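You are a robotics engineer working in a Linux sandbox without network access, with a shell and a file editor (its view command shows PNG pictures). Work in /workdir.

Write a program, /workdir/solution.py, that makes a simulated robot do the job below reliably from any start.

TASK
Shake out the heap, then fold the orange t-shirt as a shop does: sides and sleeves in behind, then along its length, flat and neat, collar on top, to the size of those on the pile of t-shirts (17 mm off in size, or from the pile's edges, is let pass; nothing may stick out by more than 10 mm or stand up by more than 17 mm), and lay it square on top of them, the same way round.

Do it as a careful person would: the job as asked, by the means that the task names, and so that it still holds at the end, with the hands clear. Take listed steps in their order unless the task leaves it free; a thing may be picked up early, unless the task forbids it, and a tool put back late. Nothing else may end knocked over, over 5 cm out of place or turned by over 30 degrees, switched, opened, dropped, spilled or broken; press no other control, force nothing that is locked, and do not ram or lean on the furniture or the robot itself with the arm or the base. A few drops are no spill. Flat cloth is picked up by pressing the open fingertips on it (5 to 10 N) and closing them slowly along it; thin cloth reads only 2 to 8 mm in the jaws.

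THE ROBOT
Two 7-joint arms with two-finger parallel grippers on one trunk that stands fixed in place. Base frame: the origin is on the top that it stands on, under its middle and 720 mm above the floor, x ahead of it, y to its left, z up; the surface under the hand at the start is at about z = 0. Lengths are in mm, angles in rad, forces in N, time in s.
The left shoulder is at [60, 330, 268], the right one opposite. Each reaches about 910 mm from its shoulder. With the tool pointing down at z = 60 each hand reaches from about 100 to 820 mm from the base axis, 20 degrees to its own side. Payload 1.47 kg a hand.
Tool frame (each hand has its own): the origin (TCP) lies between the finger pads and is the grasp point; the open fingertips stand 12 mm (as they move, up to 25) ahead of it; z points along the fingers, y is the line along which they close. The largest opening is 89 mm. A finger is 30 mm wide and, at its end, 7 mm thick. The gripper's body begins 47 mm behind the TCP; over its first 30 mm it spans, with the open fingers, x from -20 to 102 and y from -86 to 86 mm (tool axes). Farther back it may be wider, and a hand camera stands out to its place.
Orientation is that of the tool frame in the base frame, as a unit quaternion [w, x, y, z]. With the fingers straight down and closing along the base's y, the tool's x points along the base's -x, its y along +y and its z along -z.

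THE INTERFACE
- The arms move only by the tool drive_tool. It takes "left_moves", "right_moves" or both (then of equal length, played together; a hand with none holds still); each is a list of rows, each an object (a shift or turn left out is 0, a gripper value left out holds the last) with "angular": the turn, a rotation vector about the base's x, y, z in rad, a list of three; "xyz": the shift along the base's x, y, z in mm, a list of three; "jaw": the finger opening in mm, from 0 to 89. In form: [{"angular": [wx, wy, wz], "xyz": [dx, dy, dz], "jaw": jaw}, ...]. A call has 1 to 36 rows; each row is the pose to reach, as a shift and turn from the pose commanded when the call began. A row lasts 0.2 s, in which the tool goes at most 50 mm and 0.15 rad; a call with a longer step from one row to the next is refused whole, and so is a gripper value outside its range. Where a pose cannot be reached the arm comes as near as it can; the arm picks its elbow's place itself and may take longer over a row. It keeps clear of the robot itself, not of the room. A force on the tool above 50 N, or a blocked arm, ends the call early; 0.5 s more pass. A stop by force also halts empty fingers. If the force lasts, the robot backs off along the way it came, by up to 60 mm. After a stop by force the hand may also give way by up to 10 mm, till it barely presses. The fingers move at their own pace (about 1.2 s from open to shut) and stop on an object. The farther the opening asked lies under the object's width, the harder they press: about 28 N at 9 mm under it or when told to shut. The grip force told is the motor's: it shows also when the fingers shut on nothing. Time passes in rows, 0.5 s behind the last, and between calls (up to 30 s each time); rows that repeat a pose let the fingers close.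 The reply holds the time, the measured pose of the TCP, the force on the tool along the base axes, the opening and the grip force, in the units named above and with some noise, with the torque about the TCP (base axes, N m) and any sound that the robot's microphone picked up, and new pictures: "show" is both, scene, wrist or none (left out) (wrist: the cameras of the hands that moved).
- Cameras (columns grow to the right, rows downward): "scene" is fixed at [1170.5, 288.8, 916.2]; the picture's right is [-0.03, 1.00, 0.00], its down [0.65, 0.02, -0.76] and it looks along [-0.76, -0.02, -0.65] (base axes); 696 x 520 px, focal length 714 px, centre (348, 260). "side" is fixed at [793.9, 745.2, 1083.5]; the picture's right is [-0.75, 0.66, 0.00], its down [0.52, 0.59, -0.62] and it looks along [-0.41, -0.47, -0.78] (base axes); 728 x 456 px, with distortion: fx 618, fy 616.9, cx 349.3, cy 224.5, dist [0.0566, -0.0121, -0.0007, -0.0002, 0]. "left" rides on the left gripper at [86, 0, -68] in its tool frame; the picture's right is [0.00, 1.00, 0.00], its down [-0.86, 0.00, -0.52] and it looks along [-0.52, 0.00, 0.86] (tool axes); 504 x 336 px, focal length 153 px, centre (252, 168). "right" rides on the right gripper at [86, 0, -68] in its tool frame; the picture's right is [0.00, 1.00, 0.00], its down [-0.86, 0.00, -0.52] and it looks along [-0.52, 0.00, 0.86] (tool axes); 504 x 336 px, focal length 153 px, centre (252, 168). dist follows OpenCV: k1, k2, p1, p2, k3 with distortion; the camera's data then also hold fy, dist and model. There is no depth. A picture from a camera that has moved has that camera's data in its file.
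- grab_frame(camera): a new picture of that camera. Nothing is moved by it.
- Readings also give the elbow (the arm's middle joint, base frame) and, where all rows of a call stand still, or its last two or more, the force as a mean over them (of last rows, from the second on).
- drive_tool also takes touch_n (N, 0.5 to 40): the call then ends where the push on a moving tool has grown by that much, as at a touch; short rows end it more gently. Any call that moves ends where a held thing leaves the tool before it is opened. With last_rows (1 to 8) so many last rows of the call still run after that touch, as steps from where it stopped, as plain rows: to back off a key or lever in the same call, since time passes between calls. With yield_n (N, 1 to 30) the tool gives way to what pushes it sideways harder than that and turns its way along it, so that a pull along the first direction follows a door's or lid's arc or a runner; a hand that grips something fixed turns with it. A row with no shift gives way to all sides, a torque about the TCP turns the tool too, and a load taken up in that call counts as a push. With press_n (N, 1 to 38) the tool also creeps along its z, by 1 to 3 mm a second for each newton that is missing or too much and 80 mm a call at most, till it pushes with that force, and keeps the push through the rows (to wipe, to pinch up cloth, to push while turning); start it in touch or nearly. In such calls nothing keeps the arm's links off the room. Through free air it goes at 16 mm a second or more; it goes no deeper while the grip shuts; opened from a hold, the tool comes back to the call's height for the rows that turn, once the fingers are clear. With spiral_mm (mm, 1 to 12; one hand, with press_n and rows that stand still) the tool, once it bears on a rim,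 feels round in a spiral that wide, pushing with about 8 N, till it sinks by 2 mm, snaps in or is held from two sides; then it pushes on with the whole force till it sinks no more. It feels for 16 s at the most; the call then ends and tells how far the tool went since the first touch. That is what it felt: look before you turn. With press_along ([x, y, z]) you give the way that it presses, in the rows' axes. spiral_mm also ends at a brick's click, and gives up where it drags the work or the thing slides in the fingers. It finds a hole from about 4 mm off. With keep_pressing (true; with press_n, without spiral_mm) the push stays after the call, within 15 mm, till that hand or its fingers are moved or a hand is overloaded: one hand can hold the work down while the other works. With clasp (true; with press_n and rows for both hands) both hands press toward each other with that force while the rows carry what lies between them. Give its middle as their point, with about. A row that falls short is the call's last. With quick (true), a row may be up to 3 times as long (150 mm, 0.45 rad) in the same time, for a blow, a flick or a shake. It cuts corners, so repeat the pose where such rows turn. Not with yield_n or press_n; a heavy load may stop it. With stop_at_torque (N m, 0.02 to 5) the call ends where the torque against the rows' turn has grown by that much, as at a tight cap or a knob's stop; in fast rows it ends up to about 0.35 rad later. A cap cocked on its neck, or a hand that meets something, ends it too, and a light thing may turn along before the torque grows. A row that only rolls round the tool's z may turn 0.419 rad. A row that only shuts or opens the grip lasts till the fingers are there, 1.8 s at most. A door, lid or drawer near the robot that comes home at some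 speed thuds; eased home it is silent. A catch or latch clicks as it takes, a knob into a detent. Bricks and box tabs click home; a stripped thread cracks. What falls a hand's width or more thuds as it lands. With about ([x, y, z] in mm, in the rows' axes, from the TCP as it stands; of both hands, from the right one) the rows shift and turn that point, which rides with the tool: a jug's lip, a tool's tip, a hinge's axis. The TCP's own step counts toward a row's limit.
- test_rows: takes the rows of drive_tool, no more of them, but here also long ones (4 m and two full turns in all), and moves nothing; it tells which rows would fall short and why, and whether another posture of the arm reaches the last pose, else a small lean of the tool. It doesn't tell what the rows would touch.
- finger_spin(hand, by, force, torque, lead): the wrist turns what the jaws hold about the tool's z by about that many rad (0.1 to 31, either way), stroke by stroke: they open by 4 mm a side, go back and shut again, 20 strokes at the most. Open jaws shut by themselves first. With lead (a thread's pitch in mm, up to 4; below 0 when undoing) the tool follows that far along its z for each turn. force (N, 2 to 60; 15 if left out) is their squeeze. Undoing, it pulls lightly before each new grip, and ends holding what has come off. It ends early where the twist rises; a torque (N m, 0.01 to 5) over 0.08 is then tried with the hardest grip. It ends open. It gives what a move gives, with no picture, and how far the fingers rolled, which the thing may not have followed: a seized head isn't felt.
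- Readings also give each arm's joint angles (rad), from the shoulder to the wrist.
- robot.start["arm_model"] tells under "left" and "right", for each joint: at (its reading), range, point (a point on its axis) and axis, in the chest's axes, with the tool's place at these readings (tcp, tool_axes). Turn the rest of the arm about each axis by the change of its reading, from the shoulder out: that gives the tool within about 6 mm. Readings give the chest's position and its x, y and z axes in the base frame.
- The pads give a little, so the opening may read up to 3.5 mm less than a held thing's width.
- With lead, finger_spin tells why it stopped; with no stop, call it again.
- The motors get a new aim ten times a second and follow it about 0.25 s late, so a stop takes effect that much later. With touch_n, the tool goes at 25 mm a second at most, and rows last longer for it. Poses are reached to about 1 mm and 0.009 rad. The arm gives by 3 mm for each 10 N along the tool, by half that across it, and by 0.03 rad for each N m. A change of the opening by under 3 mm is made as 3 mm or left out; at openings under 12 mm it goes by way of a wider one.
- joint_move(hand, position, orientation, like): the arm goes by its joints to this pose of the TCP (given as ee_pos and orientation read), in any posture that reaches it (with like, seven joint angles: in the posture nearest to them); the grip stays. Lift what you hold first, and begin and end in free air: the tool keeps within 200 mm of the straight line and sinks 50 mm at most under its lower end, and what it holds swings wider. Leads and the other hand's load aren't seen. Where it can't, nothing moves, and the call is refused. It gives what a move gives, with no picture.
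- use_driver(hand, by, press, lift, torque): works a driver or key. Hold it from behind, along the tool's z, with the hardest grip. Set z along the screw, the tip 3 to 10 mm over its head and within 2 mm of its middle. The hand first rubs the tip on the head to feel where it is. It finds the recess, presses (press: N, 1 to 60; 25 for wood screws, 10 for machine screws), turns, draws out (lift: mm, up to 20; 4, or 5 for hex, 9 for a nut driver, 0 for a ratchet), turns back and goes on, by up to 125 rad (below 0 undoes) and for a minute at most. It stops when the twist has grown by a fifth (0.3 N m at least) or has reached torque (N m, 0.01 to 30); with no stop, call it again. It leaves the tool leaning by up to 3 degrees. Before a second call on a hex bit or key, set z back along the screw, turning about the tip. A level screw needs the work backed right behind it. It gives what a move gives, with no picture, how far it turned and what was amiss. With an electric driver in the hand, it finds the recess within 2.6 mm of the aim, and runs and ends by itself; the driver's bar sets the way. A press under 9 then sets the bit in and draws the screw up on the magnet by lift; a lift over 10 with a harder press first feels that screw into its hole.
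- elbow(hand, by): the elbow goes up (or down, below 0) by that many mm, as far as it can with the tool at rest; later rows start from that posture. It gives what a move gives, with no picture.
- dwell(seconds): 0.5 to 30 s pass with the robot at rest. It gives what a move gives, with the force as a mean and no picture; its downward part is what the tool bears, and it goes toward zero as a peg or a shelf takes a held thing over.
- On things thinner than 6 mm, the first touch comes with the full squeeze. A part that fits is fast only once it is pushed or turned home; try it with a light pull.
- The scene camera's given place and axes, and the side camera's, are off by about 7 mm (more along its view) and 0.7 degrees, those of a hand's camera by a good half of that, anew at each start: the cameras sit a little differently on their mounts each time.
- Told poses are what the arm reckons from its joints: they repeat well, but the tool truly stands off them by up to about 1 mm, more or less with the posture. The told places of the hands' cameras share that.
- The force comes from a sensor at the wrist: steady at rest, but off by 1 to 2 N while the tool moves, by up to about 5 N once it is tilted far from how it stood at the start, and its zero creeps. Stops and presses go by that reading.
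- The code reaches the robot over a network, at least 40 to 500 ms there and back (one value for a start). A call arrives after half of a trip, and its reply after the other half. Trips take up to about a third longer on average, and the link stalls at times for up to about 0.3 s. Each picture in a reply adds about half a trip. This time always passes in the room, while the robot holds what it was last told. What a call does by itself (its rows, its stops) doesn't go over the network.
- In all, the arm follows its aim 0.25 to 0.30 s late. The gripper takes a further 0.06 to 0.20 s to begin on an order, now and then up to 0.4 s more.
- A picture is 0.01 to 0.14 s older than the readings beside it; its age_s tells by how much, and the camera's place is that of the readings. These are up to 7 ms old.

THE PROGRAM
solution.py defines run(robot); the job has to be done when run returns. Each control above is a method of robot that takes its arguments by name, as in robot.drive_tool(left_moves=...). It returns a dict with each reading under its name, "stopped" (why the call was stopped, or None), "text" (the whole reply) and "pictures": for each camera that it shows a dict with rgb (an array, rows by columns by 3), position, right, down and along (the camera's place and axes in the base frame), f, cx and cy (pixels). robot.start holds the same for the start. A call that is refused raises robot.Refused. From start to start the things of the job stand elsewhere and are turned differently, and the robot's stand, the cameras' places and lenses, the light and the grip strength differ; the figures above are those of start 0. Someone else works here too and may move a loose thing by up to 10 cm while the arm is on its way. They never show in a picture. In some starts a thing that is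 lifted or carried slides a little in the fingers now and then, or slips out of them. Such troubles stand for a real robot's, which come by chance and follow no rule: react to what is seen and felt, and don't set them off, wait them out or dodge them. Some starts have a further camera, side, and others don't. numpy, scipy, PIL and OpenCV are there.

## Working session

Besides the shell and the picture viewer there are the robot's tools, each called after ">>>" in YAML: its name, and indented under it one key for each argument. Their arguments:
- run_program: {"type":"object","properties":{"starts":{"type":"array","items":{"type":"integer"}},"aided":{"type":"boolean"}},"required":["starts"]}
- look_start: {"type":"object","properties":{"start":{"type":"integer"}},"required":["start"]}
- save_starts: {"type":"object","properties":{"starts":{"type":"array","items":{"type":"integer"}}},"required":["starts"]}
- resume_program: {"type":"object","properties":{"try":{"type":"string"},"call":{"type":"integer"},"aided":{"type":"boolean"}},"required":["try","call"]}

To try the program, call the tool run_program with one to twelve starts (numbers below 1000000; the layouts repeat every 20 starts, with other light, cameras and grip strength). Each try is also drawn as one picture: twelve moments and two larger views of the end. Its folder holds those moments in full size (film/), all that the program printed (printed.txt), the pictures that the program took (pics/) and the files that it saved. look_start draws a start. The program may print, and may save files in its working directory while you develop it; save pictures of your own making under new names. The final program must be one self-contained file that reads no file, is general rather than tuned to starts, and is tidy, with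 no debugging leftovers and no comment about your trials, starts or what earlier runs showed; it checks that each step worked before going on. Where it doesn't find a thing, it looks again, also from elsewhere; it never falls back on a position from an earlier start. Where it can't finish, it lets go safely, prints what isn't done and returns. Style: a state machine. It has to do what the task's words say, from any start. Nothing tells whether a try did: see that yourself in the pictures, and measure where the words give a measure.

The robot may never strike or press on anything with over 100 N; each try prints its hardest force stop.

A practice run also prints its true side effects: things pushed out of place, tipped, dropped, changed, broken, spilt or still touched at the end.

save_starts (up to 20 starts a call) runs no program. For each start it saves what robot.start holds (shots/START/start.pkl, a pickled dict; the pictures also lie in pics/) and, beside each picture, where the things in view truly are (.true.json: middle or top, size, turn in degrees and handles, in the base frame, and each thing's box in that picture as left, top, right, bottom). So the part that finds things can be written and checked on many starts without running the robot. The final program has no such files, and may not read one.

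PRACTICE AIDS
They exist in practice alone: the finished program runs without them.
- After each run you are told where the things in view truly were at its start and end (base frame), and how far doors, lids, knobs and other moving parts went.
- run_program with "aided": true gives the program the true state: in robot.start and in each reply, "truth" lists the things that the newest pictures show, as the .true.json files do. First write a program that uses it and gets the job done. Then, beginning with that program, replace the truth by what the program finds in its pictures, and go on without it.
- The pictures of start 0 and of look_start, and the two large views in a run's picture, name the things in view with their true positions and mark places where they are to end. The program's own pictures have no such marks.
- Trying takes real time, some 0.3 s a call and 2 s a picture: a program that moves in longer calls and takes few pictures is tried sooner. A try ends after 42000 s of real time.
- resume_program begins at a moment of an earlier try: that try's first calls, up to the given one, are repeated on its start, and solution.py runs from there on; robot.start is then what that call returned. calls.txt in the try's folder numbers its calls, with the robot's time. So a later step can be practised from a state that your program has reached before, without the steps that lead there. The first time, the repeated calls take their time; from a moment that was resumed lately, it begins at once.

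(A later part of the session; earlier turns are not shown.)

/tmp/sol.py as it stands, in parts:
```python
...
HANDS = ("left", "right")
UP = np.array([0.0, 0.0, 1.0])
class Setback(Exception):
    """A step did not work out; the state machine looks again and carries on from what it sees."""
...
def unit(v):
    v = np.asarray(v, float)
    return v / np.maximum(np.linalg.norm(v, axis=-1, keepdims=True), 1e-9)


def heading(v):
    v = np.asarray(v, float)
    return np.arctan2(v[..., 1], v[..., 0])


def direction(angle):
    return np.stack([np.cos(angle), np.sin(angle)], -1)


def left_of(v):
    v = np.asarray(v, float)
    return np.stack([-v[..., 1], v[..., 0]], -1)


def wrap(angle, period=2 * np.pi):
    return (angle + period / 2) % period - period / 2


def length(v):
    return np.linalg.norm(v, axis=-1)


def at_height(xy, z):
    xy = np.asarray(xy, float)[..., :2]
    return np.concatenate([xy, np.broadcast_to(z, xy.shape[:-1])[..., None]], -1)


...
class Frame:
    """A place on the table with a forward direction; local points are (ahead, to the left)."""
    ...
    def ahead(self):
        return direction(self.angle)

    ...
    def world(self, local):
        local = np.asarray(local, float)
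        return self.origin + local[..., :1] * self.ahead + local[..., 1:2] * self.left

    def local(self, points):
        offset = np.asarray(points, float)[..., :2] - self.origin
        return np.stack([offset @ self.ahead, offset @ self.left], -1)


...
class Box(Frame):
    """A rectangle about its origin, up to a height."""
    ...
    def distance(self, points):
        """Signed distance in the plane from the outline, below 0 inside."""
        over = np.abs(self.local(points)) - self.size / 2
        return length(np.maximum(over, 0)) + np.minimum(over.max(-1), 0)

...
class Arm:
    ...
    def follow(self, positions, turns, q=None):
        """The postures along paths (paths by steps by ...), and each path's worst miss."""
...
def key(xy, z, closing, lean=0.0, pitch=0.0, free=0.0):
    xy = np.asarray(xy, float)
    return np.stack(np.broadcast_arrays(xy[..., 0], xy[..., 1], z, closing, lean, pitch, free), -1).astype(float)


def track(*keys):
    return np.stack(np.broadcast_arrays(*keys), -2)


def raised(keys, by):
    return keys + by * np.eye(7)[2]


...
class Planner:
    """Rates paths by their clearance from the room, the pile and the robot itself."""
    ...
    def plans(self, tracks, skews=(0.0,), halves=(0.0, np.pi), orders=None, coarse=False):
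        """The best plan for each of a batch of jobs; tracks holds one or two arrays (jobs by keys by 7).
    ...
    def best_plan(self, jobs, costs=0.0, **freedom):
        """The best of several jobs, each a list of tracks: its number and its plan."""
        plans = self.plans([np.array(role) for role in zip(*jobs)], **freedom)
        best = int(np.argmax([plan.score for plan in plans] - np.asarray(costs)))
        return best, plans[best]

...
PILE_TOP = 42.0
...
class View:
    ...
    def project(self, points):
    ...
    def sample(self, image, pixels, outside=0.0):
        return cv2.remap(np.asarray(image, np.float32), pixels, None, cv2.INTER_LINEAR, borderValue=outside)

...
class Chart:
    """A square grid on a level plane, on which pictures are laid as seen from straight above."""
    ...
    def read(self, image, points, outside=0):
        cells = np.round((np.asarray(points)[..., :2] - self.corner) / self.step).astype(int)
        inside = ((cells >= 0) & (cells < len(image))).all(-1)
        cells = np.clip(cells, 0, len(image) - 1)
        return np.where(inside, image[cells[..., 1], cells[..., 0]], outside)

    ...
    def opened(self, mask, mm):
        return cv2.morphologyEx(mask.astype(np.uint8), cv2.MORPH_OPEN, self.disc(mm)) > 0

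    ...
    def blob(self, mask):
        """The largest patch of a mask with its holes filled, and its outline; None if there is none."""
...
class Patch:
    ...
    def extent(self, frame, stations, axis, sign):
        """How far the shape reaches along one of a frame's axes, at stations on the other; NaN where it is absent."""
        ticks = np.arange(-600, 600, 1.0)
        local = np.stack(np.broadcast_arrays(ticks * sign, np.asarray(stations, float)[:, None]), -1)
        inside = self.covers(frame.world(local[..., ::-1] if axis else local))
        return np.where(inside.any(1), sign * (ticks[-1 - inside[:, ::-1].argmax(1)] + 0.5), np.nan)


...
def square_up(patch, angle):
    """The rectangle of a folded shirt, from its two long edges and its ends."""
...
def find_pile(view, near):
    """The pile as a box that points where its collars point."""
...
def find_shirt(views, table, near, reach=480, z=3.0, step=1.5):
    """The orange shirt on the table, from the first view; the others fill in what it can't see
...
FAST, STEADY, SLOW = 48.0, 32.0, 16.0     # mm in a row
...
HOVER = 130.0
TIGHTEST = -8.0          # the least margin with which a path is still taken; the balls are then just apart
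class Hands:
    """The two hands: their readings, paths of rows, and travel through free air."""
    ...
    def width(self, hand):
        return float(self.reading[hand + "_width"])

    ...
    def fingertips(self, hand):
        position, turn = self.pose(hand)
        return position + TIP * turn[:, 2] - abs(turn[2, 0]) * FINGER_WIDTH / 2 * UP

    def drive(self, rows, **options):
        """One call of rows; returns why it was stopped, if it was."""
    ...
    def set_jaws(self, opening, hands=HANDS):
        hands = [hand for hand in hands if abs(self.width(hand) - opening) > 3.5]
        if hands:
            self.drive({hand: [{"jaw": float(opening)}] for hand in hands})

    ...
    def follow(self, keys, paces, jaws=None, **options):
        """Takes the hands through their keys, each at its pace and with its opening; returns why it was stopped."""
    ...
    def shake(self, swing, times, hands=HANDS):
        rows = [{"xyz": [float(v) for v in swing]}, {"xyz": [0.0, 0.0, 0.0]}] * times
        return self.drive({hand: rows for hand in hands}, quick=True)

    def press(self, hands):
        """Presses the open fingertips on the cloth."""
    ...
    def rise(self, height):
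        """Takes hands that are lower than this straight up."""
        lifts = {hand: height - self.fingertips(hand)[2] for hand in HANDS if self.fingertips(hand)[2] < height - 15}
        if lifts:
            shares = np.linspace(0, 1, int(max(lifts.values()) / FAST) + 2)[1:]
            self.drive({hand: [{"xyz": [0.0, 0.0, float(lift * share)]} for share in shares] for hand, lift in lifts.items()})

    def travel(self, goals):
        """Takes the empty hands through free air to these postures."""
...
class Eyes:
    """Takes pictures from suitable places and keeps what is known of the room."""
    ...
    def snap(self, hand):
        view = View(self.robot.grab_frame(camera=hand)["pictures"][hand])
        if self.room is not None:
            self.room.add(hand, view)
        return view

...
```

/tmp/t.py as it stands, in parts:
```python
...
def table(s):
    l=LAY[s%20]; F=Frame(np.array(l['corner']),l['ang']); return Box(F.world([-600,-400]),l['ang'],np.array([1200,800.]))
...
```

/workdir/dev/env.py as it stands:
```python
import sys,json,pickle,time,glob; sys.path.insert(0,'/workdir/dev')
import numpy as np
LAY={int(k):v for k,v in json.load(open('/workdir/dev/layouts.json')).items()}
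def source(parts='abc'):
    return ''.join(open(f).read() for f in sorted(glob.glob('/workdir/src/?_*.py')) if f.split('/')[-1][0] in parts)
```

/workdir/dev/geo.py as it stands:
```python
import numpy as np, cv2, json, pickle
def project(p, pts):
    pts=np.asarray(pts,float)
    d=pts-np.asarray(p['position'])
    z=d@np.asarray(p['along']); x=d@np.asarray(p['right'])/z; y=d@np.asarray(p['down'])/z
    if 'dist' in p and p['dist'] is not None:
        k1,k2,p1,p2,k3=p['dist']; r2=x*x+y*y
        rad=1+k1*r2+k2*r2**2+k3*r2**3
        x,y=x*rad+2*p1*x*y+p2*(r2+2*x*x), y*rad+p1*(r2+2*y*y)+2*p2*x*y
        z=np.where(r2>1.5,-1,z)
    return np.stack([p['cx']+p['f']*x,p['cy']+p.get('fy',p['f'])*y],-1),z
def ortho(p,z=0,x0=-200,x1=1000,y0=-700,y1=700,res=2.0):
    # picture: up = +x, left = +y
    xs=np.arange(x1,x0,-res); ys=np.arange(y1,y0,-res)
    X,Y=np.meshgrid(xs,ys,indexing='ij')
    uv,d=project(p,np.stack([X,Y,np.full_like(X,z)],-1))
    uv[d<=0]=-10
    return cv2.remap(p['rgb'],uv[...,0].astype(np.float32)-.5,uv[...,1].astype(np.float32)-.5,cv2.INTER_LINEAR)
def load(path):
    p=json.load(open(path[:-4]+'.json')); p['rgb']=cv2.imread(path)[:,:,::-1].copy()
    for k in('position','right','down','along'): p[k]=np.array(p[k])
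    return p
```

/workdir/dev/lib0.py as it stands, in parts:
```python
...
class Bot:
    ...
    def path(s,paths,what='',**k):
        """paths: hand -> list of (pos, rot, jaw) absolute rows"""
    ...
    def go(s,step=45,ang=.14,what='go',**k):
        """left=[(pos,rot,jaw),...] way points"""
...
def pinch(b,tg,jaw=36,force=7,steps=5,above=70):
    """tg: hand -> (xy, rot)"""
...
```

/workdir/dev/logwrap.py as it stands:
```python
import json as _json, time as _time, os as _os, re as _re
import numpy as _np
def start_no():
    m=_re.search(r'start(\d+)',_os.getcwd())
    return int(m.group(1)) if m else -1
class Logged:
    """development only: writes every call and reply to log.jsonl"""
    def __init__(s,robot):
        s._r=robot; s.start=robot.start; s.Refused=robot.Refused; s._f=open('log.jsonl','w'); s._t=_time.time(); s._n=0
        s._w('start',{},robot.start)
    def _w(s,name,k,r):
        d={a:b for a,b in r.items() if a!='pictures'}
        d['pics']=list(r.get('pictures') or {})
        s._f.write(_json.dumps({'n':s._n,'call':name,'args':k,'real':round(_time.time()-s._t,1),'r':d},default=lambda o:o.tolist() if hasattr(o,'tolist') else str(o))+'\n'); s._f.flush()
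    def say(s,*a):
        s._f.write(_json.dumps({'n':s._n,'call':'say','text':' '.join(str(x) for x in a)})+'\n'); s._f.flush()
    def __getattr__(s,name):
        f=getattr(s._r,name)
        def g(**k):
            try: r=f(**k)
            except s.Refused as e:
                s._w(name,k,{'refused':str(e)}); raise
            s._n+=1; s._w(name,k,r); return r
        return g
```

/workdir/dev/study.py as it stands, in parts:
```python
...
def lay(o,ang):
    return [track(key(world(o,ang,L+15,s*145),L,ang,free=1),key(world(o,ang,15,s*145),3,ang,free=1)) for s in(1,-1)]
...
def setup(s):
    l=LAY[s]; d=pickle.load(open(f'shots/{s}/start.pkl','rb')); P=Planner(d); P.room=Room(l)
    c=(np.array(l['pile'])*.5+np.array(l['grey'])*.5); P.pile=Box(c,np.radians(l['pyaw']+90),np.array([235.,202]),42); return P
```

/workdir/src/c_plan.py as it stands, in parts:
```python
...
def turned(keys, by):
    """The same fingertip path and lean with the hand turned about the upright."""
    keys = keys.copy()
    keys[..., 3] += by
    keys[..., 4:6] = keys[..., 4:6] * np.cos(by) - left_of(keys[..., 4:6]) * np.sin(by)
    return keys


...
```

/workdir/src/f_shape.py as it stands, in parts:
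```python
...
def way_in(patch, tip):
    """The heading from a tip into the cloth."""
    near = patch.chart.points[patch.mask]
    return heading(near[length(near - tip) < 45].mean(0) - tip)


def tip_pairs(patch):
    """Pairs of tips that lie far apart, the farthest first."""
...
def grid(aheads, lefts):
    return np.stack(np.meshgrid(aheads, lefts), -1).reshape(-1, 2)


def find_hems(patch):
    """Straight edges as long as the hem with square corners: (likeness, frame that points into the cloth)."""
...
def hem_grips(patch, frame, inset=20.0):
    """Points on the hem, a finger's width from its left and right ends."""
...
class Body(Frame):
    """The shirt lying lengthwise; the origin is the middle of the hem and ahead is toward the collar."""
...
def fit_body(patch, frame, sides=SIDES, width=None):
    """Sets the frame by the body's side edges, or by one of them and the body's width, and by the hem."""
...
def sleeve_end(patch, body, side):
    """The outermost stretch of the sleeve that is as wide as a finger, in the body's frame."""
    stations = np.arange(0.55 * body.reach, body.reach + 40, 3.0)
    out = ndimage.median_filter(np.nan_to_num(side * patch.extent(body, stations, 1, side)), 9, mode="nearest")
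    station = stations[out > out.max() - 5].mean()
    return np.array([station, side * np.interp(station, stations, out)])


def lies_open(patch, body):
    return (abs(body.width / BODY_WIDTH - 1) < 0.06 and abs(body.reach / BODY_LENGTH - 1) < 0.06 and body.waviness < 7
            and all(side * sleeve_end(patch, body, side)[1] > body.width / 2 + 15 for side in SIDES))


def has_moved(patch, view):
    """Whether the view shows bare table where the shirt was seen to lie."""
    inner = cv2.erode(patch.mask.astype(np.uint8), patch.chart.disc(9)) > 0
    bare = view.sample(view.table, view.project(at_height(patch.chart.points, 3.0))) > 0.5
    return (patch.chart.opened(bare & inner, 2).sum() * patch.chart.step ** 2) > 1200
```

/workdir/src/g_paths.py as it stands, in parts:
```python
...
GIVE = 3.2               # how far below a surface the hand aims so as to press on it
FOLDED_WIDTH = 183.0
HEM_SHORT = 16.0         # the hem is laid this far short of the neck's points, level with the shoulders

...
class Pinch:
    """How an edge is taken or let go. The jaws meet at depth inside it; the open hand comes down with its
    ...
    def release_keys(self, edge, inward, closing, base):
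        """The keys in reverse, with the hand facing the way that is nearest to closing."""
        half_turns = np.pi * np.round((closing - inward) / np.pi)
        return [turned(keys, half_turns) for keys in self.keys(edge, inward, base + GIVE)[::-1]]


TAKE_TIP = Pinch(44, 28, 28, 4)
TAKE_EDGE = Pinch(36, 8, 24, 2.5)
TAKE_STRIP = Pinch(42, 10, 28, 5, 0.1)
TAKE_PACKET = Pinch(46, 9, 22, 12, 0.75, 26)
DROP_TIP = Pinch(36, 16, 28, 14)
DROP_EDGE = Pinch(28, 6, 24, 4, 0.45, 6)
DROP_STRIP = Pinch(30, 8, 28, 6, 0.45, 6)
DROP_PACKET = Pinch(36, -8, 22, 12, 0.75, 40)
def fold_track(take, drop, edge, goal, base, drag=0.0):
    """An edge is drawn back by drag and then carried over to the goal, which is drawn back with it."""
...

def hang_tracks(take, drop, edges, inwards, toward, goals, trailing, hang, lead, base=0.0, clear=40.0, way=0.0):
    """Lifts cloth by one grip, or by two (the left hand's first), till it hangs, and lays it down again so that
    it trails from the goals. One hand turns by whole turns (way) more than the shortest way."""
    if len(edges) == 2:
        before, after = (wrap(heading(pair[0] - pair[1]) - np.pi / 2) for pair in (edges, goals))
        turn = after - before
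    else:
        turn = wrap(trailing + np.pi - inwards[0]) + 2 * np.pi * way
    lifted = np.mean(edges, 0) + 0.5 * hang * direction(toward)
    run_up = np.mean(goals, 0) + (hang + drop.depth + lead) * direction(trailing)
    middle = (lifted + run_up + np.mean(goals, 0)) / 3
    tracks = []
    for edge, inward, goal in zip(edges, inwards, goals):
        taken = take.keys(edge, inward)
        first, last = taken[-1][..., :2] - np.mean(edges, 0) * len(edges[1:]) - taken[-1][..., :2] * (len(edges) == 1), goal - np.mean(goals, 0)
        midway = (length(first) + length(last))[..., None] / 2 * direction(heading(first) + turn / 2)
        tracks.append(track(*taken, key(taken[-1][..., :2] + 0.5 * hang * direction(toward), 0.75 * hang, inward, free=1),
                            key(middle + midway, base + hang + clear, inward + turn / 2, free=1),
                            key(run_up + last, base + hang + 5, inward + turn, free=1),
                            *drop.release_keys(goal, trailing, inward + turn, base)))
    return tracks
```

```bash
cd /workdir; python3 - <<'E'
s=open('src/g_paths.py').read()
s=s[:s.index('def hang_tracks')]+'''def hang_tracks(take, drop, edges, inwards, toward, goals, trailing, hang, lead, base=0.0, way=0):
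    """Lifts cloth by one grip, or by two (the left hand's first), till it hangs, and lays it down again so that
    it trails from the goals. One hand lays it the other side up, and turns by way whole turns more than it must."""
    if len(edges) == 2:
        before, after = (wrap(heading(pair[0] - pair[1]) - np.pi / 2) for pair in (edges, goals))
        turn = after - before
    else:
        turn = wrap(trailing + np.pi - inwards[0]) + 2 * np.pi * way
    taken = [take.keys(edge, inward) for edge, inward in zip(edges, inwards)]
    lifted = [keys[-1][..., :2] + 0.5 * hang * direction(toward) for keys in taken]
    run_up = [goal + (hang + drop.depth + lead) * direction(trailing) for goal in goals]
    middle = (np.mean(lifted, 0) + np.mean(run_up, 0) + np.mean(goals, 0)) / 3
    tracks = []
    for keys, inward, goal, up, begin in zip(taken, inwards, goals, lifted, run_up):
        first, last = up - np.mean(lifted, 0), begin - np.mean(run_up, 0)
        midway = (length(first) + length(last))[..., None] / 2 * direction(heading(first) + turn / 2)
        tracks.append(track(*keys, key(up, 0.75 * hang, inward, free=1),
                            key(middle + midway, base + 1.1 * hang + 50, inward + turn / 2, free=1),
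                            key(begin, base + hang + 5, inward + turn, free=1),
                            *drop.release_keys(goal, trailing, inward + turn, base)))
    return tracks


def tips_tracks(tips, inwards, place, span=TIPS_SPAN):
    """From two tips of the heap to a lay that leaves the hem at the place's origin."""
    goals = place.world([TIPS_HANG, span / 2]), place.world([TIPS_HANG, -span / 2])
    swap = (wrap(heading(goals[0] - goals[1]), 2 * np.pi) < 0)[..., None]
    goals = np.where(swap, goals[1], goals[0]), np.where(swap, goals[0], goals[1])
    tracks = hang_tracks(TAKE_TIP, DROP_TIP, tips, inwards, heading(place.origin - np.mean(tips, 0)), goals,
                         place.angle + np.pi, TIPS_HANG, 20)
    for keys in tracks:
        keys[..., 4, :3] = keys[..., 3, :3] + 220 * UP
        keys[..., 5, 2] = SHAKE_HEIGHT
        keys[..., 7:, :2] = keys[..., 6:7, :2] + (TIPS_HANG + 20) * place.ahead[..., None, :]
        keys[..., 7:, 3:6] = keys[..., 6:7, 3:6]
        keys[..., 7:, 6] = 1
    return tracks


def hem_tracks(grips, inward, place, sides):
    """From the hem's corners (the left hand's first) to a lay with these on the given sides of the place."""
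    half = length(grips[0] - grips[1]) / 2
    return hang_tracks(TAKE_EDGE, DROP_EDGE, grips, (inward, inward), inward,
                       [place.world([0, side * half]) for side in sides], place.angle, BODY_LENGTH - TAKE_EDGE.depth, 20)


def flap_track(body, edge, line):
    """Folds a point of a side edge over the line; both are given in the body's frame."""
    goal = [min(edge[0], BODY_LENGTH - 85), 2 * line - edge[1] + np.sign(line) * FOLD_ALLOWANCE]
    return fold_track(TAKE_EDGE, DROP_EDGE, body.world(edge), body.world(goal), 6)


def hem_over_tracks(strip, hems, reach, drag):
    """Folds the two points of the hem, given in the strip's frame, up to the shoulders."""
    return [fold_track(TAKE_STRIP, DROP_STRIP, strip.world(hem), strip.world([reach - HEM_SHORT, hem[1]]), 14, drag) for hem in hems]


def stack_jobs(packet, pile, grips, inward):
    """The ways to turn the packet over onto the pile by these grips, which are given in its frame."""
    jobs = []
    for order, way in ([(grips, 0), (grips[::-1], 0)] if len(grips) == 2 else [(grips, way) for way in (0, -1, 1)]):
        jobs.append(hang_tracks(TAKE_PACKET, DROP_PACKET, [packet.world(grip) for grip in order], [packet.angle + inward] * len(order),
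                                packet.angle + inward, [pile.world(np.multiply(grip, [1, -1])) for grip in order],
                                pile.angle + inward, packet.size[0] - TAKE_PACKET.depth, 10, PILE_TOP, way))
    return jobs


def packet_grips(size):
    """Where the packet is taken, in its frame, and the way in from there."""
    return [[-size[0] / 2, 0.0]], 0.0


class Places:
    """Rates the places on the table where the shirt might lie, as frames at the middle of its hem."""

    def __init__(self, planner):
        self.planner = planner
        x, y, angle = np.meshgrid(np.arange(160, 560, 15.0), np.arange(-330, 331, 15.0), np.radians(np.arange(0, 360, 6.0)))
        self.all = Frame(np.stack([x.ravel(), y.ravel()], 1), angle.ravel())

    def _intrusions(self, places, points):
        """How far these points of the shirt lie on the pile, beyond the table, and against the robot."""
        points = Frame(places.origin[:, None], places.angle[:, None]).world(points)
        feet = [(arm.shoulder[:2], 66) for arm in self.planner.arms.values()] + [(np.array([5.0, 0.0]), 50)]
        robot = np.max([radius - length(points - centre) for centre, radius in feet], 0)
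        return np.array([-self.planner.pile.distance(points), self.planner.room.table.distance(points), robot]).max(-1)

    def _shortlist(self, reach, parts, count):
        """The places at which the parts (points, room that they need, weights) lie best; and what they cost."""
        places = Frame(self.all.origin - reach / 2 * self.all.ahead, self.all.angle)
        cost = sum(np.array(weights) @ np.maximum(self._intrusions(places, points) + room, 0) for points, room, weights in parts)
        chosen, crowded = [], cost.copy()
        for _ in range(count):
            chosen.append(np.argmin(crowded))
            apart = np.hypot(length(self.all.origin - self.all.origin[chosen[-1]]), 200 * wrap(places.angle - places.angle[chosen[-1]]))
            crowded += 25 * np.exp(-(apart / 40) ** 2) + 1e3 * (apart == 0)
        return Frame(places.origin[chosen], places.angle[chosen]), cost[chosen]

    def scores(self, tracks, **freedom):
        return np.array([plan.score for plan in self.planner.plans(tracks, coarse=True, **freedom)])

    def for_shaking(self):
        """Places at which the shirt can trail from its sleeves and be taken up by its hem."""
        half = BODY_WIDTH / 2
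        places, cost = self._shortlist(TIPS_HANG, [
            (grid([-25, 30, 60], [-half - 10, -80, 0, 80, half + 10]), 15, (1, 1, 1)),
            (grid(np.linspace(60, TIPS_HANG, 6), [-half, 0, half]), 0, (0.3, 0.3, 0.5)),
            (grid([TIPS_HANG], [-TIPS_SPAN / 2, TIPS_SPAN / 2]), 20, (0.5, 0.5, 1))], 60)
        taking = [track(*TAKE_EDGE.keys(places.world([20, side * (half - 20)]), places.angle)) for side in SIDES]
        return places, cost - self.scores(taking)

    def for_folding(self):
        """Places at which the shirt can be laid out, folded and taken to the pile."""
        half, line, along = BODY_WIDTH / 2, FOLDED_WIDTH / 2, np.linspace(0, BODY_LENGTH, 12)
        flap_grips = np.array([[24, half], [0.8 * BODY_LENGTH, half + 60]])
        places, cost = self._shortlist(BODY_LENGTH, [
            (grid(along, [-line, -30, 30, line]), 8, (1, 1, 1)),
            (grid(0.95 * along, [-half, half]), 0, (0.25, 0.25, 1)),
            (np.vstack([flap_grips, flap_grips * [1, -1]]), 12, (1, 1, 1)),
            (grid([300, 360, 420], [-225, 225]), 0, (0.15, 0.15, 0.2))], 70)
        scores = []
        for side in SIDES:
            flaps = [flap_track(places, grip * [1, side], side * line) for grip in flap_grips]
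            scores.append(np.maximum(self.scores(flaps), np.minimum(*(self.scores([flap]) for flap in flaps)) - 10))
        scores.append(np.max([self.length_scores(places, BODY_LENGTH, drag) for drag in DRAGS], 0))
        return places, cost - np.minimum(scores, 8).sum(0)

    def length_scores(self, strips, reach, drag):
        """How well strips at these places are drawn back by drag, folded along their length and stacked."""
        size = np.array([(reach + HEM_SHORT) / 2, FOLDED_WIDTH])
        packet = Box(strips.world([reach - drag - size[0] / 2, 0]), strips.angle, size)
        hems = [[0.0, side * (FOLDED_WIDTH / 2 - 20)] for side in SIDES]
        stacking = np.max([self.scores(job, orders=[HANDS] if len(job) == 2 else None)
                           for job in stack_jobs(packet, self.planner.pile, *packet_grips(size))], 0)
        beside = grid(np.array([0, 80, 160]) - drag, [-FOLDED_WIDTH / 2, FOLDED_WIDTH / 2])
        return (np.minimum(self.scores(hem_over_tracks(strips, hems, reach, drag)), stacking) - 0.03 * drag
                - np.array([1, 0.3, 1]) @ np.maximum(self._intrusions(strips, beside), 0))
'''
s=s.replace('''HEM_SHORT = 16.0 ''','''FOLD_ALLOWANCE = 6.0     # the cloth that the rounding of a fold takes up
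TIPS_HANG, TIPS_SPAN = 300.0, 390.0    # of a shirt that is held by its sleeves
SHAKE_HEIGHT = 520.0
DRAGS = (0.0, 70.0, 140.0)
HEM_SHORT = 16.0 ''')
open('src/g_paths.py','w').write(s)
E
cat > src/h_job.py <<'E'

# ---------------------------------------------------------------- handling cloth

HOLDING = 0.6            # the least opening that means cloth in the jaws
SKEWS = (0.0, -0.4, 0.4)


class Handling:
    """Carries out planned tracks: takes the cloth, carries it and lets it go."""

    def __init__(self, hands, eyes):
        self.hands, self.eyes = hands, eyes
        self.keys = {}

    def holds(self):
        return all(HOLDING < self.hands.width(hand) < 34 for hand in self.keys)

    def _go(self, pick, paces, jaws=None, **options):
        return self.hands.follow({hand: np.array(pick(keys)) for hand, keys in self.keys.items()}, paces, jaws, **options)

    def take(self, plan, tracks, pinch, patch):
        """Presses the fingertips on the cloth, closes them along it and lifts it a little."""
        if plan.margin < TIGHTEST:
            raise Setback("the hands have no room to take the shirt there")
        self.keys = plan.keys(tracks)
        self.hands.travel(plan.starts)
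        if any(has_moved(patch, self.eyes.snap(hand)) for hand in self.keys):
            raise Setback("the shirt has been moved")
        self.hands.set_jaws(pinch.opening, self.keys)
        if self._go(lambda k: [raised(k[1], 22), raised(k[1], 8), k[1]], (FAST, 8, 4)):
            raise Setback("a hand met something on its way down")
        self.hands.press(self.keys)
        for hand, keys in self.keys.items():
            keys[1:4, 2] += self.hands.fingertips(hand)[2] - keys[1, 2]
        jaws = [pinch.opening] + [max(share * pinch.opening, 13) for share in (0.75, 0.52, 0.3)] + [0] * 5
        self._go(lambda k: [*np.linspace(k[2], k[3], 5), k[3], k[3], raised(k[3], 4), raised(k[3], 22)], 10, jaws)
        if not self.holds():
            self._go(lambda k: [raised(k[3], GIVE), raised(k[2], GIVE), raised(k[1], GIVE), k[0]], (10, 4, 8, STEADY), [None] + [pinch.opening] * 3)
            raise Setback("the fingers did not catch the cloth")

    def carry(self, first, last, paces):
        """Goes through these keys of the track; tells whether the cloth is still in every hand."""
        while first <= last:
            stopped = self._go(lambda k: k[first:last + 1], np.broadcast_to(paces, 9)[:last + 1 - first] if np.ndim(paces) == 0 else paces[first - last - 1:])
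            if not stopped:
                break
            if "left the tool" not in stopped:
                raise Setback(f"a hand was stopped ({stopped})")
            hand, keys = next(iter(self.keys.items()))
            here, legs = self.hands.fingertips(hand), keys[first - 1:last + 1, :3]
            first += int(np.argmin(length(legs[:-1] - here) + length(legs[1:] - here) - length(np.diff(legs, axis=0))))
        return self.holds()

    def spread(self, index, slack=10.0, most=450.0):
        """Draws the hands apart till the cloth between them is taut, and keeps that span for the rest of the track."""
        def set_span(span):
            left, right = (self.keys[hand][index:, :2] for hand in HANDS)
            apart = unit(left - right) * (span - length(left[0] - right[0])) / 2
            left += apart
            right -= apart

        set_span(most)
        self._go(lambda k: [k[index]], 5, touch_n=3)
        span = length(self.hands.fingertips("left") - self.hands.fingertips("right")) - slack
        set_span(span)
        self._go(lambda k: [k[index]], STEADY)
        return span

    def release(self, pinch):
        held = self.holds()
        self._go(lambda k: [k[-4], k[-3], k[-3], k[-2], raised(k[-2], 30), k[-1]], (FAST, 3, FAST, 12, 15, FAST), pinch.opening)
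        self.keys = {}
        if not held:
            raise Setback("the shirt slipped from the fingers")

    def let_go(self):
        """Lowers whatever the hands still hold, opens them and takes them up."""
        holding = [hand for hand in self.keys if HOLDING < self.hands.width(hand) < 34]
        self.keys = {}
        if holding:
            drops = {hand: max(self.hands.fingertips(hand)[2] - PILE_TOP - 30, 0) for hand in holding}
            shares = np.linspace(0, 1, int(max(drops.values()) / FAST) + 2)[1:]
            self.hands.drive({hand: [{"xyz": [0.0, 0.0, -float(drop * share)]} for share in shares] for hand, drop in drops.items()})
            self.hands.set_jaws(50, holding)
        self.hands.rise(HOVER + 30)


# ---------------------------------------------------------------- the job

class Job:
    """The state machine. Each state looks, acts on what it sees, and names the next state."""

    def __init__(self, robot):
        self.planner = Planner(robot.start)
        self.hands = Hands(robot, self.planner)
        self.eyes = Eyes(robot, self.hands, self.planner)
        self.cloth = Handling(self.hands, self.eyes)
        self.places = Places(self.planner)
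        self.pile = self.patch = self.hem = self.body = self.folding_places = None
        self.shakes = self.spreads = 0
        self.folds = {side: 0 for side in SIDES}

    def run(self):
        state, setbacks = "survey", 0
        while state != "done":
            try:
                state = getattr(self, state)()
            except Setback as setback:
                print(f"{state}: {setback}")
                self.cloth.let_go()
                setbacks += 1
                if setbacks > 5:
                    return
                state = {"shake_out": "inspect", "spread": "inspect"}.get(state, state)
        self.hands.travel({hand: self.planner.rests[hand][0] for hand in HANDS})

    def look_at_pile(self, near):
        for _ in range(2):
            pile = find_pile(self.eyes.look(near, 240)[0], near)
            if pile is not None and length(pile.origin - near) < 40:
                self.pile = pile
                self.planner.pile = Box(pile.origin, pile.angle, pile.size + 20, PILE_TOP)
                return
            near = near if pile is None else pile.origin
        raise Setback("the pile is not to be seen")

    def look_at_shirt(self, centre=None, size=None, z=3.0):
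        """Looks from straight above, and once more if the shirt is not where it was expected."""
        for _ in range(3):
            if centre is None:
                low, high = self.patch.outline.min(0), self.patch.outline.max(0)
                centre, size = (low + high) / 2, (high - low).max()
            patch = find_shirt(self.eyes.look(centre, size), self.eyes.room.table, self.pile, centre, z=z)
            if patch is None:
                raise Setback("the shirt is not to be seen")
            self.patch = patch
            if length(patch.outline - centre).max() < 0.75 * size + 60:
                break
            centre = None
        return self.patch

    def survey(self):
        views = self.eyes.survey()
        chart = Chart([400, 0], 600, 5.0)
        pixels = [view.project(at_height(chart.points, PILE_TOP)) for view in views]
        yellow = sum(view.sample(view.yellow, p) for view, p in zip(views, pixels))
        top = chart.blob(chart.opened((yellow > 1.5) & (self.eyes.room.table.distance(chart.points) < 0), 25))
        if top is None:
            raise Setback("the pile is not to be seen")
        self.look_at_pile(top.centre)
        self.patch = find_shirt(views, self.eyes.room.table, self.pile, [400, 0], 600, step=3.0)
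        if self.patch is None:
            raise Setback("the shirt is not to be seen")
        self.expected = None, None
        return "inspect"

    def inspect(self):
        patch = self.look_at_shirt(*self.expected)
        self.expected = None, None
        hems = find_hems(patch)
        if not hems or not self.shakes:
            return "shake_out"
        self.hem = hems[0][1]
        self.body = fit_body(patch, self.hem)
        if self.spreads and patch.print_area < 800 and self.fit_to_fold(patch, self.body):
            self.folds = {side: 0 for side in SIDES}
            return "fold_sides"
        return "spread"

    def fit_to_fold(self, patch, body):
        return lies_open(patch, body)

    def shake_out(self):
        tips = tip_pairs(self.patch)[0]
        places, costs = self.places.for_shaking()
        jobs, job_costs = [], []
        for order in (tips, tips[::-1]):
            tracks = tips_tracks(order, [way_in(self.patch, tip) for tip in order], places)
            jobs += list(zip(*tracks))
            job_costs += list(costs - 15 * unit(order[0] - order[1]) @ direction(1.8))
        rough = self.places.scores([np.array(role) for role in zip(*jobs)], orders=[HANDS], skews=(0.0, np.pi / 2)) - job_costs
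        few = np.argsort(-rough)[:6]
        best, plan = self.planner.best_plan([jobs[i] for i in few], np.array(job_costs)[few], orders=[HANDS], skews=(0.0, -0.7, 0.7, np.pi / 2))
        place = Frame(places.origin[few[best] % len(costs)], places.angle[few[best] % len(costs)])
        self.cloth.take(plan, jobs[few[best]], TAKE_TIP, self.patch)
        self.expected = place.world([TIPS_HANG / 2, 0]), 450
        self.shake_and_lay(DROP_TIP, max(length(tips[0] - tips[1]) - 56, 290), 3)
        self.shakes += 1
        return "inspect"

    def shake_and_lay(self, drop, span, times):
        left, right = (self.cloth.keys[hand][5:, :2] for hand in HANDS)
        apart = unit(left - right) * (span - length(left - right))[:, None] / 2
        left += apart
        right -= apart
        if self.cloth.carry(4, 5, FAST):
            self.cloth.spread(5)
            self.hands.shake([0, 0, -100], times)
        self.cloth.carry(6, 7, (FAST, STEADY))
        self.cloth.release(drop)

    def spread(self):
        if self.folding_places is None:
            self.folding_places = self.places.for_folding()
        places, costs = self.folding_places
        grips = hem_grips(self.patch, self.hem)
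        sides = np.array(SIDES) * (-1 if self.patch.print_area > 800 else 1)
        jobs = [job for order in (1, -1) for job in zip(*hem_tracks(grips[::order], self.hem.angle, places, sides[::order]))]
        costs = np.tile(costs, 2)
        rough = self.places.scores([np.array(role) for role in zip(*jobs)], orders=[HANDS]) - costs
        few = np.argsort(-rough)[:5]
        best, plan = self.planner.best_plan([jobs[i] for i in few], costs[few], orders=[HANDS], skews=SKEWS)
        place = Frame(places.origin[few[best] % len(places.angle)], places.angle[few[best] % len(places.angle)])
        self.cloth.take(plan, jobs[few[best]], TAKE_EDGE, self.patch)
        self.expected = place.world([BODY_LENGTH / 2, 0]), 480
        self.shake_and_lay(DROP_EDGE, length(grips[0] - grips[1]) - 10, 2)
        self.spreads += 1
        return "inspect"

    def fold_sides(self):
        todo = [side for side in SIDES if not self.folds[side]]
        if len(todo) < 2:
            patch = self.look_at_shirt(self.body.world([BODY_LENGTH / 2, 0]), 440, z=5.0)
            if not todo:
                return "fold_length"
            self.body = fit_body(patch, self.body, todo, self.body.width)
        side = min(todo, key=lambda s: self.pile.distance(self.body.world([BODY_LENGTH / 2, s * BODY_WIDTH / 2])))
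        line = side * FOLDED_WIDTH / 2
        edges = [np.array([26, np.nanmedian(self.patch.extent(self.body, [18, 26, 34], 1, side))]), sleeve_end(self.patch, self.body, side)]
        self.fold([flap_track(self.body, edge, line) for edge in edges], TAKE_EDGE, DROP_EDGE, one_by_one=10)
        self.folds[side] += 1
        return "fold_sides"

    def fold(self, tracks, take, drop, one_by_one=None):
        """Folds with both hands at once, or, where that is too tight, with one hand after the other."""
        steps = [(tracks, self.planner.best_plan([tracks], skews=SKEWS)[1])]
        if one_by_one is not None:
            singly = [([t], self.planner.best_plan([[t]], skews=SKEWS)[1]) for t in tracks[::-1]]
            if min(plan.score for _, plan in singly) - one_by_one > steps[0][1].score:
                steps = singly
        for number, (tracks, plan) in enumerate(steps):
            if number:
                self.look_at_shirt(z=5.0)
            self.cloth.take(plan, tracks, take, self.patch)
            self.cloth.carry(4, 6, min(STEADY, length(tracks[0][6, :2] - tracks[0][4, :2]) / 7))
            self.cloth.release(drop)

    def fold_length(self):
        strip = fit_body(self.patch, self.body)
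        hems = strip.local(hem_grips(self.patch, strip))
        batch = Frame(strip.origin[None], np.array([strip.angle]))
        drag = max(DRAGS, key=lambda d: self.places.length_scores(batch, strip.reach, d)[0])
        self.fold(hem_over_tracks(strip, hems, strip.reach, drag), TAKE_STRIP, DROP_STRIP)
        self.body = Body(strip.world([strip.reach / 2 - drag, 0]), strip.angle, strip.width, strip.reach / 2)
        return "stack"

    def stack(self):
        self.look_at_pile(self.pile.origin)
        patch = self.look_at_shirt(self.body.world([self.body.reach / 2, 0]), 240, z=10.0)
        packet = square_up(patch, self.body.angle)
        jobs = stack_jobs(packet, self.pile, *packet_grips(packet.size))
        best, plan = self.planner.best_plan(jobs, orders=[HANDS] if len(jobs[0]) == 2 else None)
        self.cloth.take(plan, jobs[best], TAKE_PACKET, patch)
        self.cloth.carry(4, 7, (STEADY, STEADY, STEADY, 22))
        self.cloth.release(DROP_PACKET)
        return "check"

    def check(self):
        self.look_at_shirt(self.pile.origin, 240, z=PILE_TOP + 10)
        return "done"


def run(robot):
    Job(robot).run()
E
cat > dev/trace.py <<'E'

# ======== development only
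import sys as _sys
def _trace(robot):
    say=robot.say
    r1=lambda v:np.round(v,1).tolist() if not isinstance(v,str) else v
    def wrap_state(name):
        f=getattr(Job,name)
        def g(self):
            say('STATE',name,'t',self.hands.reading.get('t'),'real',round(_time.time()-robot._t))
            if _time.time()-robot._t>LIMIT and name not in('check',): say('out of time'); return 'done'
            try: return f(self)
            except Setback as e: say('SETBACK',name,e); raise
        setattr(Job,name,g)
    for n in STATES: wrap_state(n)
    take=Handling.take
    def take2(self,plan,tracks,pinch,patch,*a,**k):
        say('PLAN',round(float(plan.margin)),round(float(plan.score)),plan.hands,r1(plan.turns),pinch,'from',[np.round(t[3,:2]).tolist() for t in tracks],'to',[np.round(t[-4,:2]).tolist() for t in tracks])
        return take(self,plan,tracks,pinch,patch,*a,**k)
    Handling.take=take2
    look=Job.look_at_shirt
    def look2(self,*a,**k):
        p=look(self,*a,**k); np.savez_compressed(f'patch{robot._n:03d}.npz',outline=p.outline,z=k.get('z',3.))
        say('LOOK area',round(p.area),'print',round(p.print_area),'mounts',{h:np.round(m*[1,1,1,1e3,1e3,1e3],1).tolist() for h,m in self.eyes.room.mounts.items()}); return p
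    Job.look_at_shirt=look2
    for name in('fit_body','square_up'):
        def mk(name,f):
            def g(*a,**k):
                b=f(*a,**k); say(name,{n:r1(np.degrees(v) if n=='angle' else v) for n,v in vars(b).items()}); return b
            return g
        globals()[name]=mk(name,globals()[name])
STATES=['survey','inspect','shake_out','spread','fold_sides','fold_length','stack','check']
LIMIT=4200
def variant(s): pass
def run(robot):
    robot=Logged(robot); variant(start_no()); _trace(robot)
    Job(robot).run()
E
cat > dev/build.sh <<'E'
#!/bin/sh
# build.sh out [extra files]
out=$1; shift
cat /workdir/src/?_*.py /workdir/dev/logwrap.py /workdir/dev/trace.py "$@" > $out
E
chmod +x dev/build.sh; cat > dev/says.py <<'E'
import sys,json,glob
for pat in sys.argv[1:]:
  for d in sorted(glob.glob(pat)):
    print('==',d)
    for l in open(d+'/log.jsonl'):
        e=json.loads(l)
        if e['call']=='say': print(' ',e['n'],e['text'].replace(', ',',').replace('.0,',',').replace('.0]',']')[:260])
        elif e['r'].get('stopped') or 'refused' in e['r']: print(' ',e['n'],'  !',(e['r'].get('stopped') or e['r']['refused'])[:110])
E
dev/build.sh /tmp/sol.py; timeout 550 python3 dev/mock.py /tmp/sol.py 1; python3 dev/says.py mock/m_start1
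```

```text
=== start 1
=== 1: t=25 active=0 real=10 worst=(99, '') on pile: [ 192. -149.] [390.  56.] neck [306. -52.]
== mock/m_start1
  0 STATE survey t 0 real 0
  20 square_up {'origin': [267.9,-135.7],'angle': 33,'size': [218,175.9],'top': 0.0}
  20 square_up {'origin': [268,-135.7],'angle': 32.9,'size': [218,175.9],'top': 0.0}
  20 STATE inspect t 21.4 real 6
  23 LOOK area 20898 print 0 mounts {'left': [0.5,1.4,0.6,-5.8,4.3,2.2],'right': [-1,1.2,0.4,1.7,0.2,3.1]}
  23 STATE shake_out t 24.0 real 7Traceback (most recent call last):
  File "/workdir/dev/mock.py", line 221, in <module>
    try: exec(compile(prog,'solution.py','exec'),m.__dict__); m.run(r)
                                                              ~~~~~^^^
  File "solution.py", line 1565, in run
  File "solution.py", line 1337, in run
  File "solution.py", line 1540, in g
  File "solution.py", line 1408, in shake_out
  File "solution.py", line 1122, in tips_tracks
  File "solution.py", line 1113, in hang_tracks
  File "solution.py", line 1071, in release_keys
  File "solution.py", line 300, in turned
ValueError: operands could not be broadcast together with shapes (60,2) (60,) 
```

```bash
cd /workdir; cat > dev/ed.py <<'E'
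def sub(f,a,b,n=1):
    f='/workdir/src/'+f if not f.startswith('/') else f
    s=open(f).read(); assert s.count(a)>=1,(f,a); assert n==0 or s.count(a)==n,(f,a,s.count(a)); open(f,'w').write(s.replace(a,b))
E
python3 - <<'E'
import sys; sys.path.insert(0,'dev'); from ed import sub
sub('c_plan.py','''    keys = keys.copy()
    keys[..., 3] += by
    keys[..., 4:6] = keys[..., 4:6] * np.cos(by) - left_of(keys[..., 4:6]) * np.sin(by)
''','''    keys, by = keys.copy(), np.asarray(by)[..., None]
    keys[..., 3:4] += by
    keys[..., 4:6] = keys[..., 4:6] * np.cos(by) - left_of(keys[..., 4:6]) * np.sin(by)
''')
sub('g_paths.py','DROP_TIP = Pinch(36, 16, 28, 14)','DROP_TIP = Pinch(36, 0, 0, 14)')
sub('g_paths.py','''        keys[..., 7:, :2] = keys[..., 6:7, :2] + (TIPS_HANG + 20) * place.ahead[..., None, :]
        keys[..., 7:, 3:6] = keys[..., 6:7, 3:6]
        keys[..., 7:, 6] = 1
''','''        keys[..., 7:, 3:] = keys[..., 6:7, 3:]
''')
sub('g_paths.py','''    swap = (wrap(heading(goals[0] - goals[1]), 2 * np.pi) < 0)[..., None]
''','''    swap = goals[0][..., 1:] < goals[1][..., 1:]
''')
sub('h_job.py','''            stopped = self._go(lambda k: k[first:last + 1], np.broadcast_to(paces, 9)[:last + 1 - first] if np.ndim(paces) == 0 else paces[first - last - 1:])
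''','''            stopped = self._go(lambda k: k[first:last + 1], np.atleast_1d(paces)[first - last - 1:])
''')
E
dev/build.sh /tmp/sol.py; timeout 550 python3 dev/mock.py /tmp/sol.py 1; python3 dev/says.py mock/m_start1
```

```text
=== start 1
MOCK: force stop 36
shake_out: a hand was stopped (the force on the tool passed its limit)
MOCK: force stop 37
MOCK: force stop 38
shake_out: the hands have no room to take the shirt there
shake_out: the hands have no room to take the shirt there
shake_out: the hands have no room to take the shirt there
shake_out: the hands have no room to take the shirt there
shake_out: the hands have no room to take the shirt there
=== 1: t=63 active=14 real=108 worst=(18, 'right pile', 36) on pile: [  -3. -107.] [107. 226.] neck [87. 63.]
== mock/m_start1
  0 STATE survey t 0 real 0
  20 square_up {'origin': [267.9,-135.7],'angle': 33,'size': [218,175.9],'top': 0.0}
  20 square_up {'origin': [268,-135.7],'angle': 32.9,'size': [218,175.9],'top': 0.0}
  20 STATE inspect t 21.4 real 5
  23 LOOK area 20898 print 0 mounts {'left': [0.5,1.4,0.6,-5.8,4.3,2.2],'right': [-1,1.2,0.4,1.7,0.2,3.1]}
  23 STATE shake_out t 24.0 real 7
  23 PLAN 4 2 ('left','right') [3.1,3.1] Pinch(opening=44,start=28,depth=28,thickness=4,lean=0,tuck=0.0) from [[452,-11],[614,-54]] to [[154,102],[312,-254]]
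  33   ! stopped in row 1 (right hand): the force on the tool changed by as much as was asked
  36   ! the force on the tool passed its limit
  36 SETBACK shake_out a hand was stopped (the force on the tool passed its limit)
  37   ! the force on the tool passed its limit
  38   ! the force on the tool passed its limit
  39 STATE inspect t 52.6 real 45
  44 LOOK area 25736 print 0 mounts {'left': [0.5,1.5,0.7,-6.1,4.2,2.1],'right': [-1.1,1.2,0.4,1.7,0.1,3.1]}
  44 STATE shake_out t 57.8 real 49
  44 PLAN -103 -348 ('left','right') [3.1,1.6] Pinch(opening=44,start=28,depth=28,thickness=4,lean=0,tuck=0.0) from [[204,60],[338,-187]] to [[154,102],[312,-254]]
  44 SETBACK shake_out the hands have no room to take the shirt there
  44 STATE inspect t 57.8 real 63
  47 LOOK area 26093 print 0 mounts {'left': [0.4,1.6,0.7,-6.2,4.2,2.1],'right': [-1.1,1.2,0.5,1.7,0.2,3.1]}
  47 STATE shake_out t 60.4 real 65
  47 PLAN -97 -332 ('left','right') [3.1,1.6] Pinch(opening=44,start=28,depth=28,thickness=4,lean=0,tuck=0.0) from [[204,61],[340,-185]] to [[154,102],[312,-254]]
  47 SETBACK shake_out the hands have no room to take the shirt there
  47 STATE inspect t 60.4 real 77
  49 LOOK area 26078 print 0 mounts {'left': [0.4,1.7,0.7,-6.3,4.2,2.1],'right': [-1.1,1.2,0.5,1.8,0.2,3.1]}
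  49 STATE shake_out t 60.4 real 79
  49 PLAN -95 -325 ('left','right') [3.1,1.6] Pinch(opening=44,start=28,depth=28,thickness=4,lean=0,tuck=0.0) from [[203,61],[341,-185]] to [[154,102],[312,-254]]
  49 SETBACK shake_out the hands have no room to take the shirt there
  49 STATE inspect t 60.4 real 88
  51 LOOK area 26082 print 0 mounts {'left': [0.4,1.7,0.7,-6.4,4.1,2.1],'right': [-1,1.2,0.5,1.8,0.2,3.1]}
  51 STATE shake_out t 60.4 real 89
  51 PLAN -95 -326 ('left','right') [3.1,1.6] Pinch(opening=44,start=28,depth=28,thickness=4,lean=0,tuck=0.0) from [[205,61],[341,-185]] to [[154,102],[312,-254]]
  51 SETBACK shake_out the hands have no room to take the shirt there
  51 STATE inspect t 60.4 real 98
  53 LOOK area 26032 print 0 mounts {'left': [0.4,1.8,0.7,-6.4,4.1,2.1],'right': [-1,1.2,0.5,1.8,0.2,3.1]}
  53 STATE shake_out t 60.4 real 99
  53 PLAN -96 -329 ('left','right') [3.1,1.6] Pinch(opening=44,start=28,depth=28,thickness=4,lean=0,tuck=0.0) from [[204,61],[340,-186]] to [[154,102],[312,-254]]
  53 SETBACK shake_out the hands have no room to take the shirt there
```

```bash
cd /workdir; python3 - <<'E'
import sys; sys.path.insert(0,'dev'); from ed import sub
sub('g_paths.py','DROP_TIP = Pinch(36, 0, 0, 14)','DROP_TIP = Pinch(36, 0, 0, PILE_TOP + 18)')
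sub('g_paths.py','''[-half, 0, half]), 0, (0.3, 0.3, 0.5)),''','''[-half, 0, half]), 0, (0.7, 0.3, 0.5)),''')
sub('g_paths.py','''20, (0.5, 0.5, 1))], 60)''','''10, (0.3, 0.3, 1))], 60)''')
sub('h_job.py','most=450.0','most=420.0')
E
cat > /tmp/q.py <<'E'
import sys; sys.path.insert(0,'dev')
exec(open('dev/study.py').read()); R0=Room; exec(source('dfg')); Room=R0
for s in map(int,sys.argv[1:]):
    P=setup(s); l=LAY[s]; P.room.table=Box(P.room.F.world([-600,-400]),l['ang'],np.array([1200,800.])); pl=Places(P); t=time.time()
    f,c=pl.for_shaking()
    for i in np.argsort(c)[:3]: print(s,'shake',np.round(f.origin[i]),round(np.degrees(f.angle[i])),round(c[i]))
    t1=time.time(); f,c=pl.for_folding()
    for i in np.argsort(c)[:5]:
        F=Frame(f.origin[i:i+1],f.angle[i:i+1])
        print(s,'fold',np.round(f.origin[i]),round(np.degrees(f.angle[i])),round(c[i]),[round(pl.length_scores(F,440,d)[0]) for d in DRAGS],'lay',P.plans(lay(F.origin,F.angle))[0].margin.round())
    print('time',round(t1-t),round(time.time()-t1))
E
export OMP_NUM_THREADS=1 OPENBLAS_NUM_THREADS=1; python3 /tmp/q.py 1 5 14 > /tmp/a.txt & python3 /tmp/q.py 13 2 0 > /tmp/b.txt; wait; cat /tmp/a.txt /tmp/b.txt
```

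```text
Traceback (most recent call last):
  File "/tmp/q.py", line 5, in <module>
    f,c=pl.for_shaking()
        ~~~~~~~~~~~~~~^^
  File "<string>", line 578, in for_shaking
  File "<string>", line 444, in keys
NameError: name 'HOVER' is not defined
Traceback (most recent call last):
  File "/tmp/q.py", line 5, in <module>
    f,c=pl.for_shaking()
        ~~~~~~~~~~~~~~^^
  File "<string>", line 578, in for_shaking
  File "<string>", line 444, in keys
NameError: name 'HOVER' is not defined
```

```bash
cd /workdir; sed -i "s/source('dfg')/source('defg')/" /tmp/q.py; export OMP_NUM_THREADS=1 OPENBLAS_NUM_THREADS=1; python3 /tmp/q.py 1 5 14 > /tmp/a.txt & python3 /tmp/q.py 13 2 0 > /tmp/b.txt; wait; cat /tmp/a.txt /tmp/b.txt
```

```text
1 shake [308.  74.] 126 -6
1 shake [251.  22.] 108 -3
1 shake [311.  58.] 114 -1
13 shake [287. 376.] 342 -15
13 shake [312. 391.] 306 -14
13 shake [326. 242.] 144 -14Traceback (most recent call last):
  File "/tmp/q.py", line 7, in <module>
    t1=time.time(); f,c=pl.for_folding()
                        ~~~~~~~~~~~~~~^^
  File "<string>", line 763, in for_folding
  File "<string>", line 772, in length_scores
  File "<string>", line 700, in stack_jobs
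  File "<string>", line 660, in hang_tracks
  File "<string>", line 618, in release_keys
  File "<string>", line 299, in turned
ValueError: non-broadcastable output operand with shape (1,) doesn't match the broadcast shape (70,1)
Traceback (most recent call last):
  File "/tmp/q.py", line 7, in <module>
    t1=time.time(); f,c=pl.for_folding()
                        ~~~~~~~~~~~~~~^^
  File "<string>", line 763, in for_folding
  File "<string>", line 772, in length_scores
  File "<string>", line 700, in stack_jobs
  File "<string>", line 660, in hang_tracks
  File "<string>", line 618, in release_keys
  File "<string>", line 299, in turned
ValueError: non-broadcastable output operand with shape (1,) doesn't match the broadcast shape (70,1)
```

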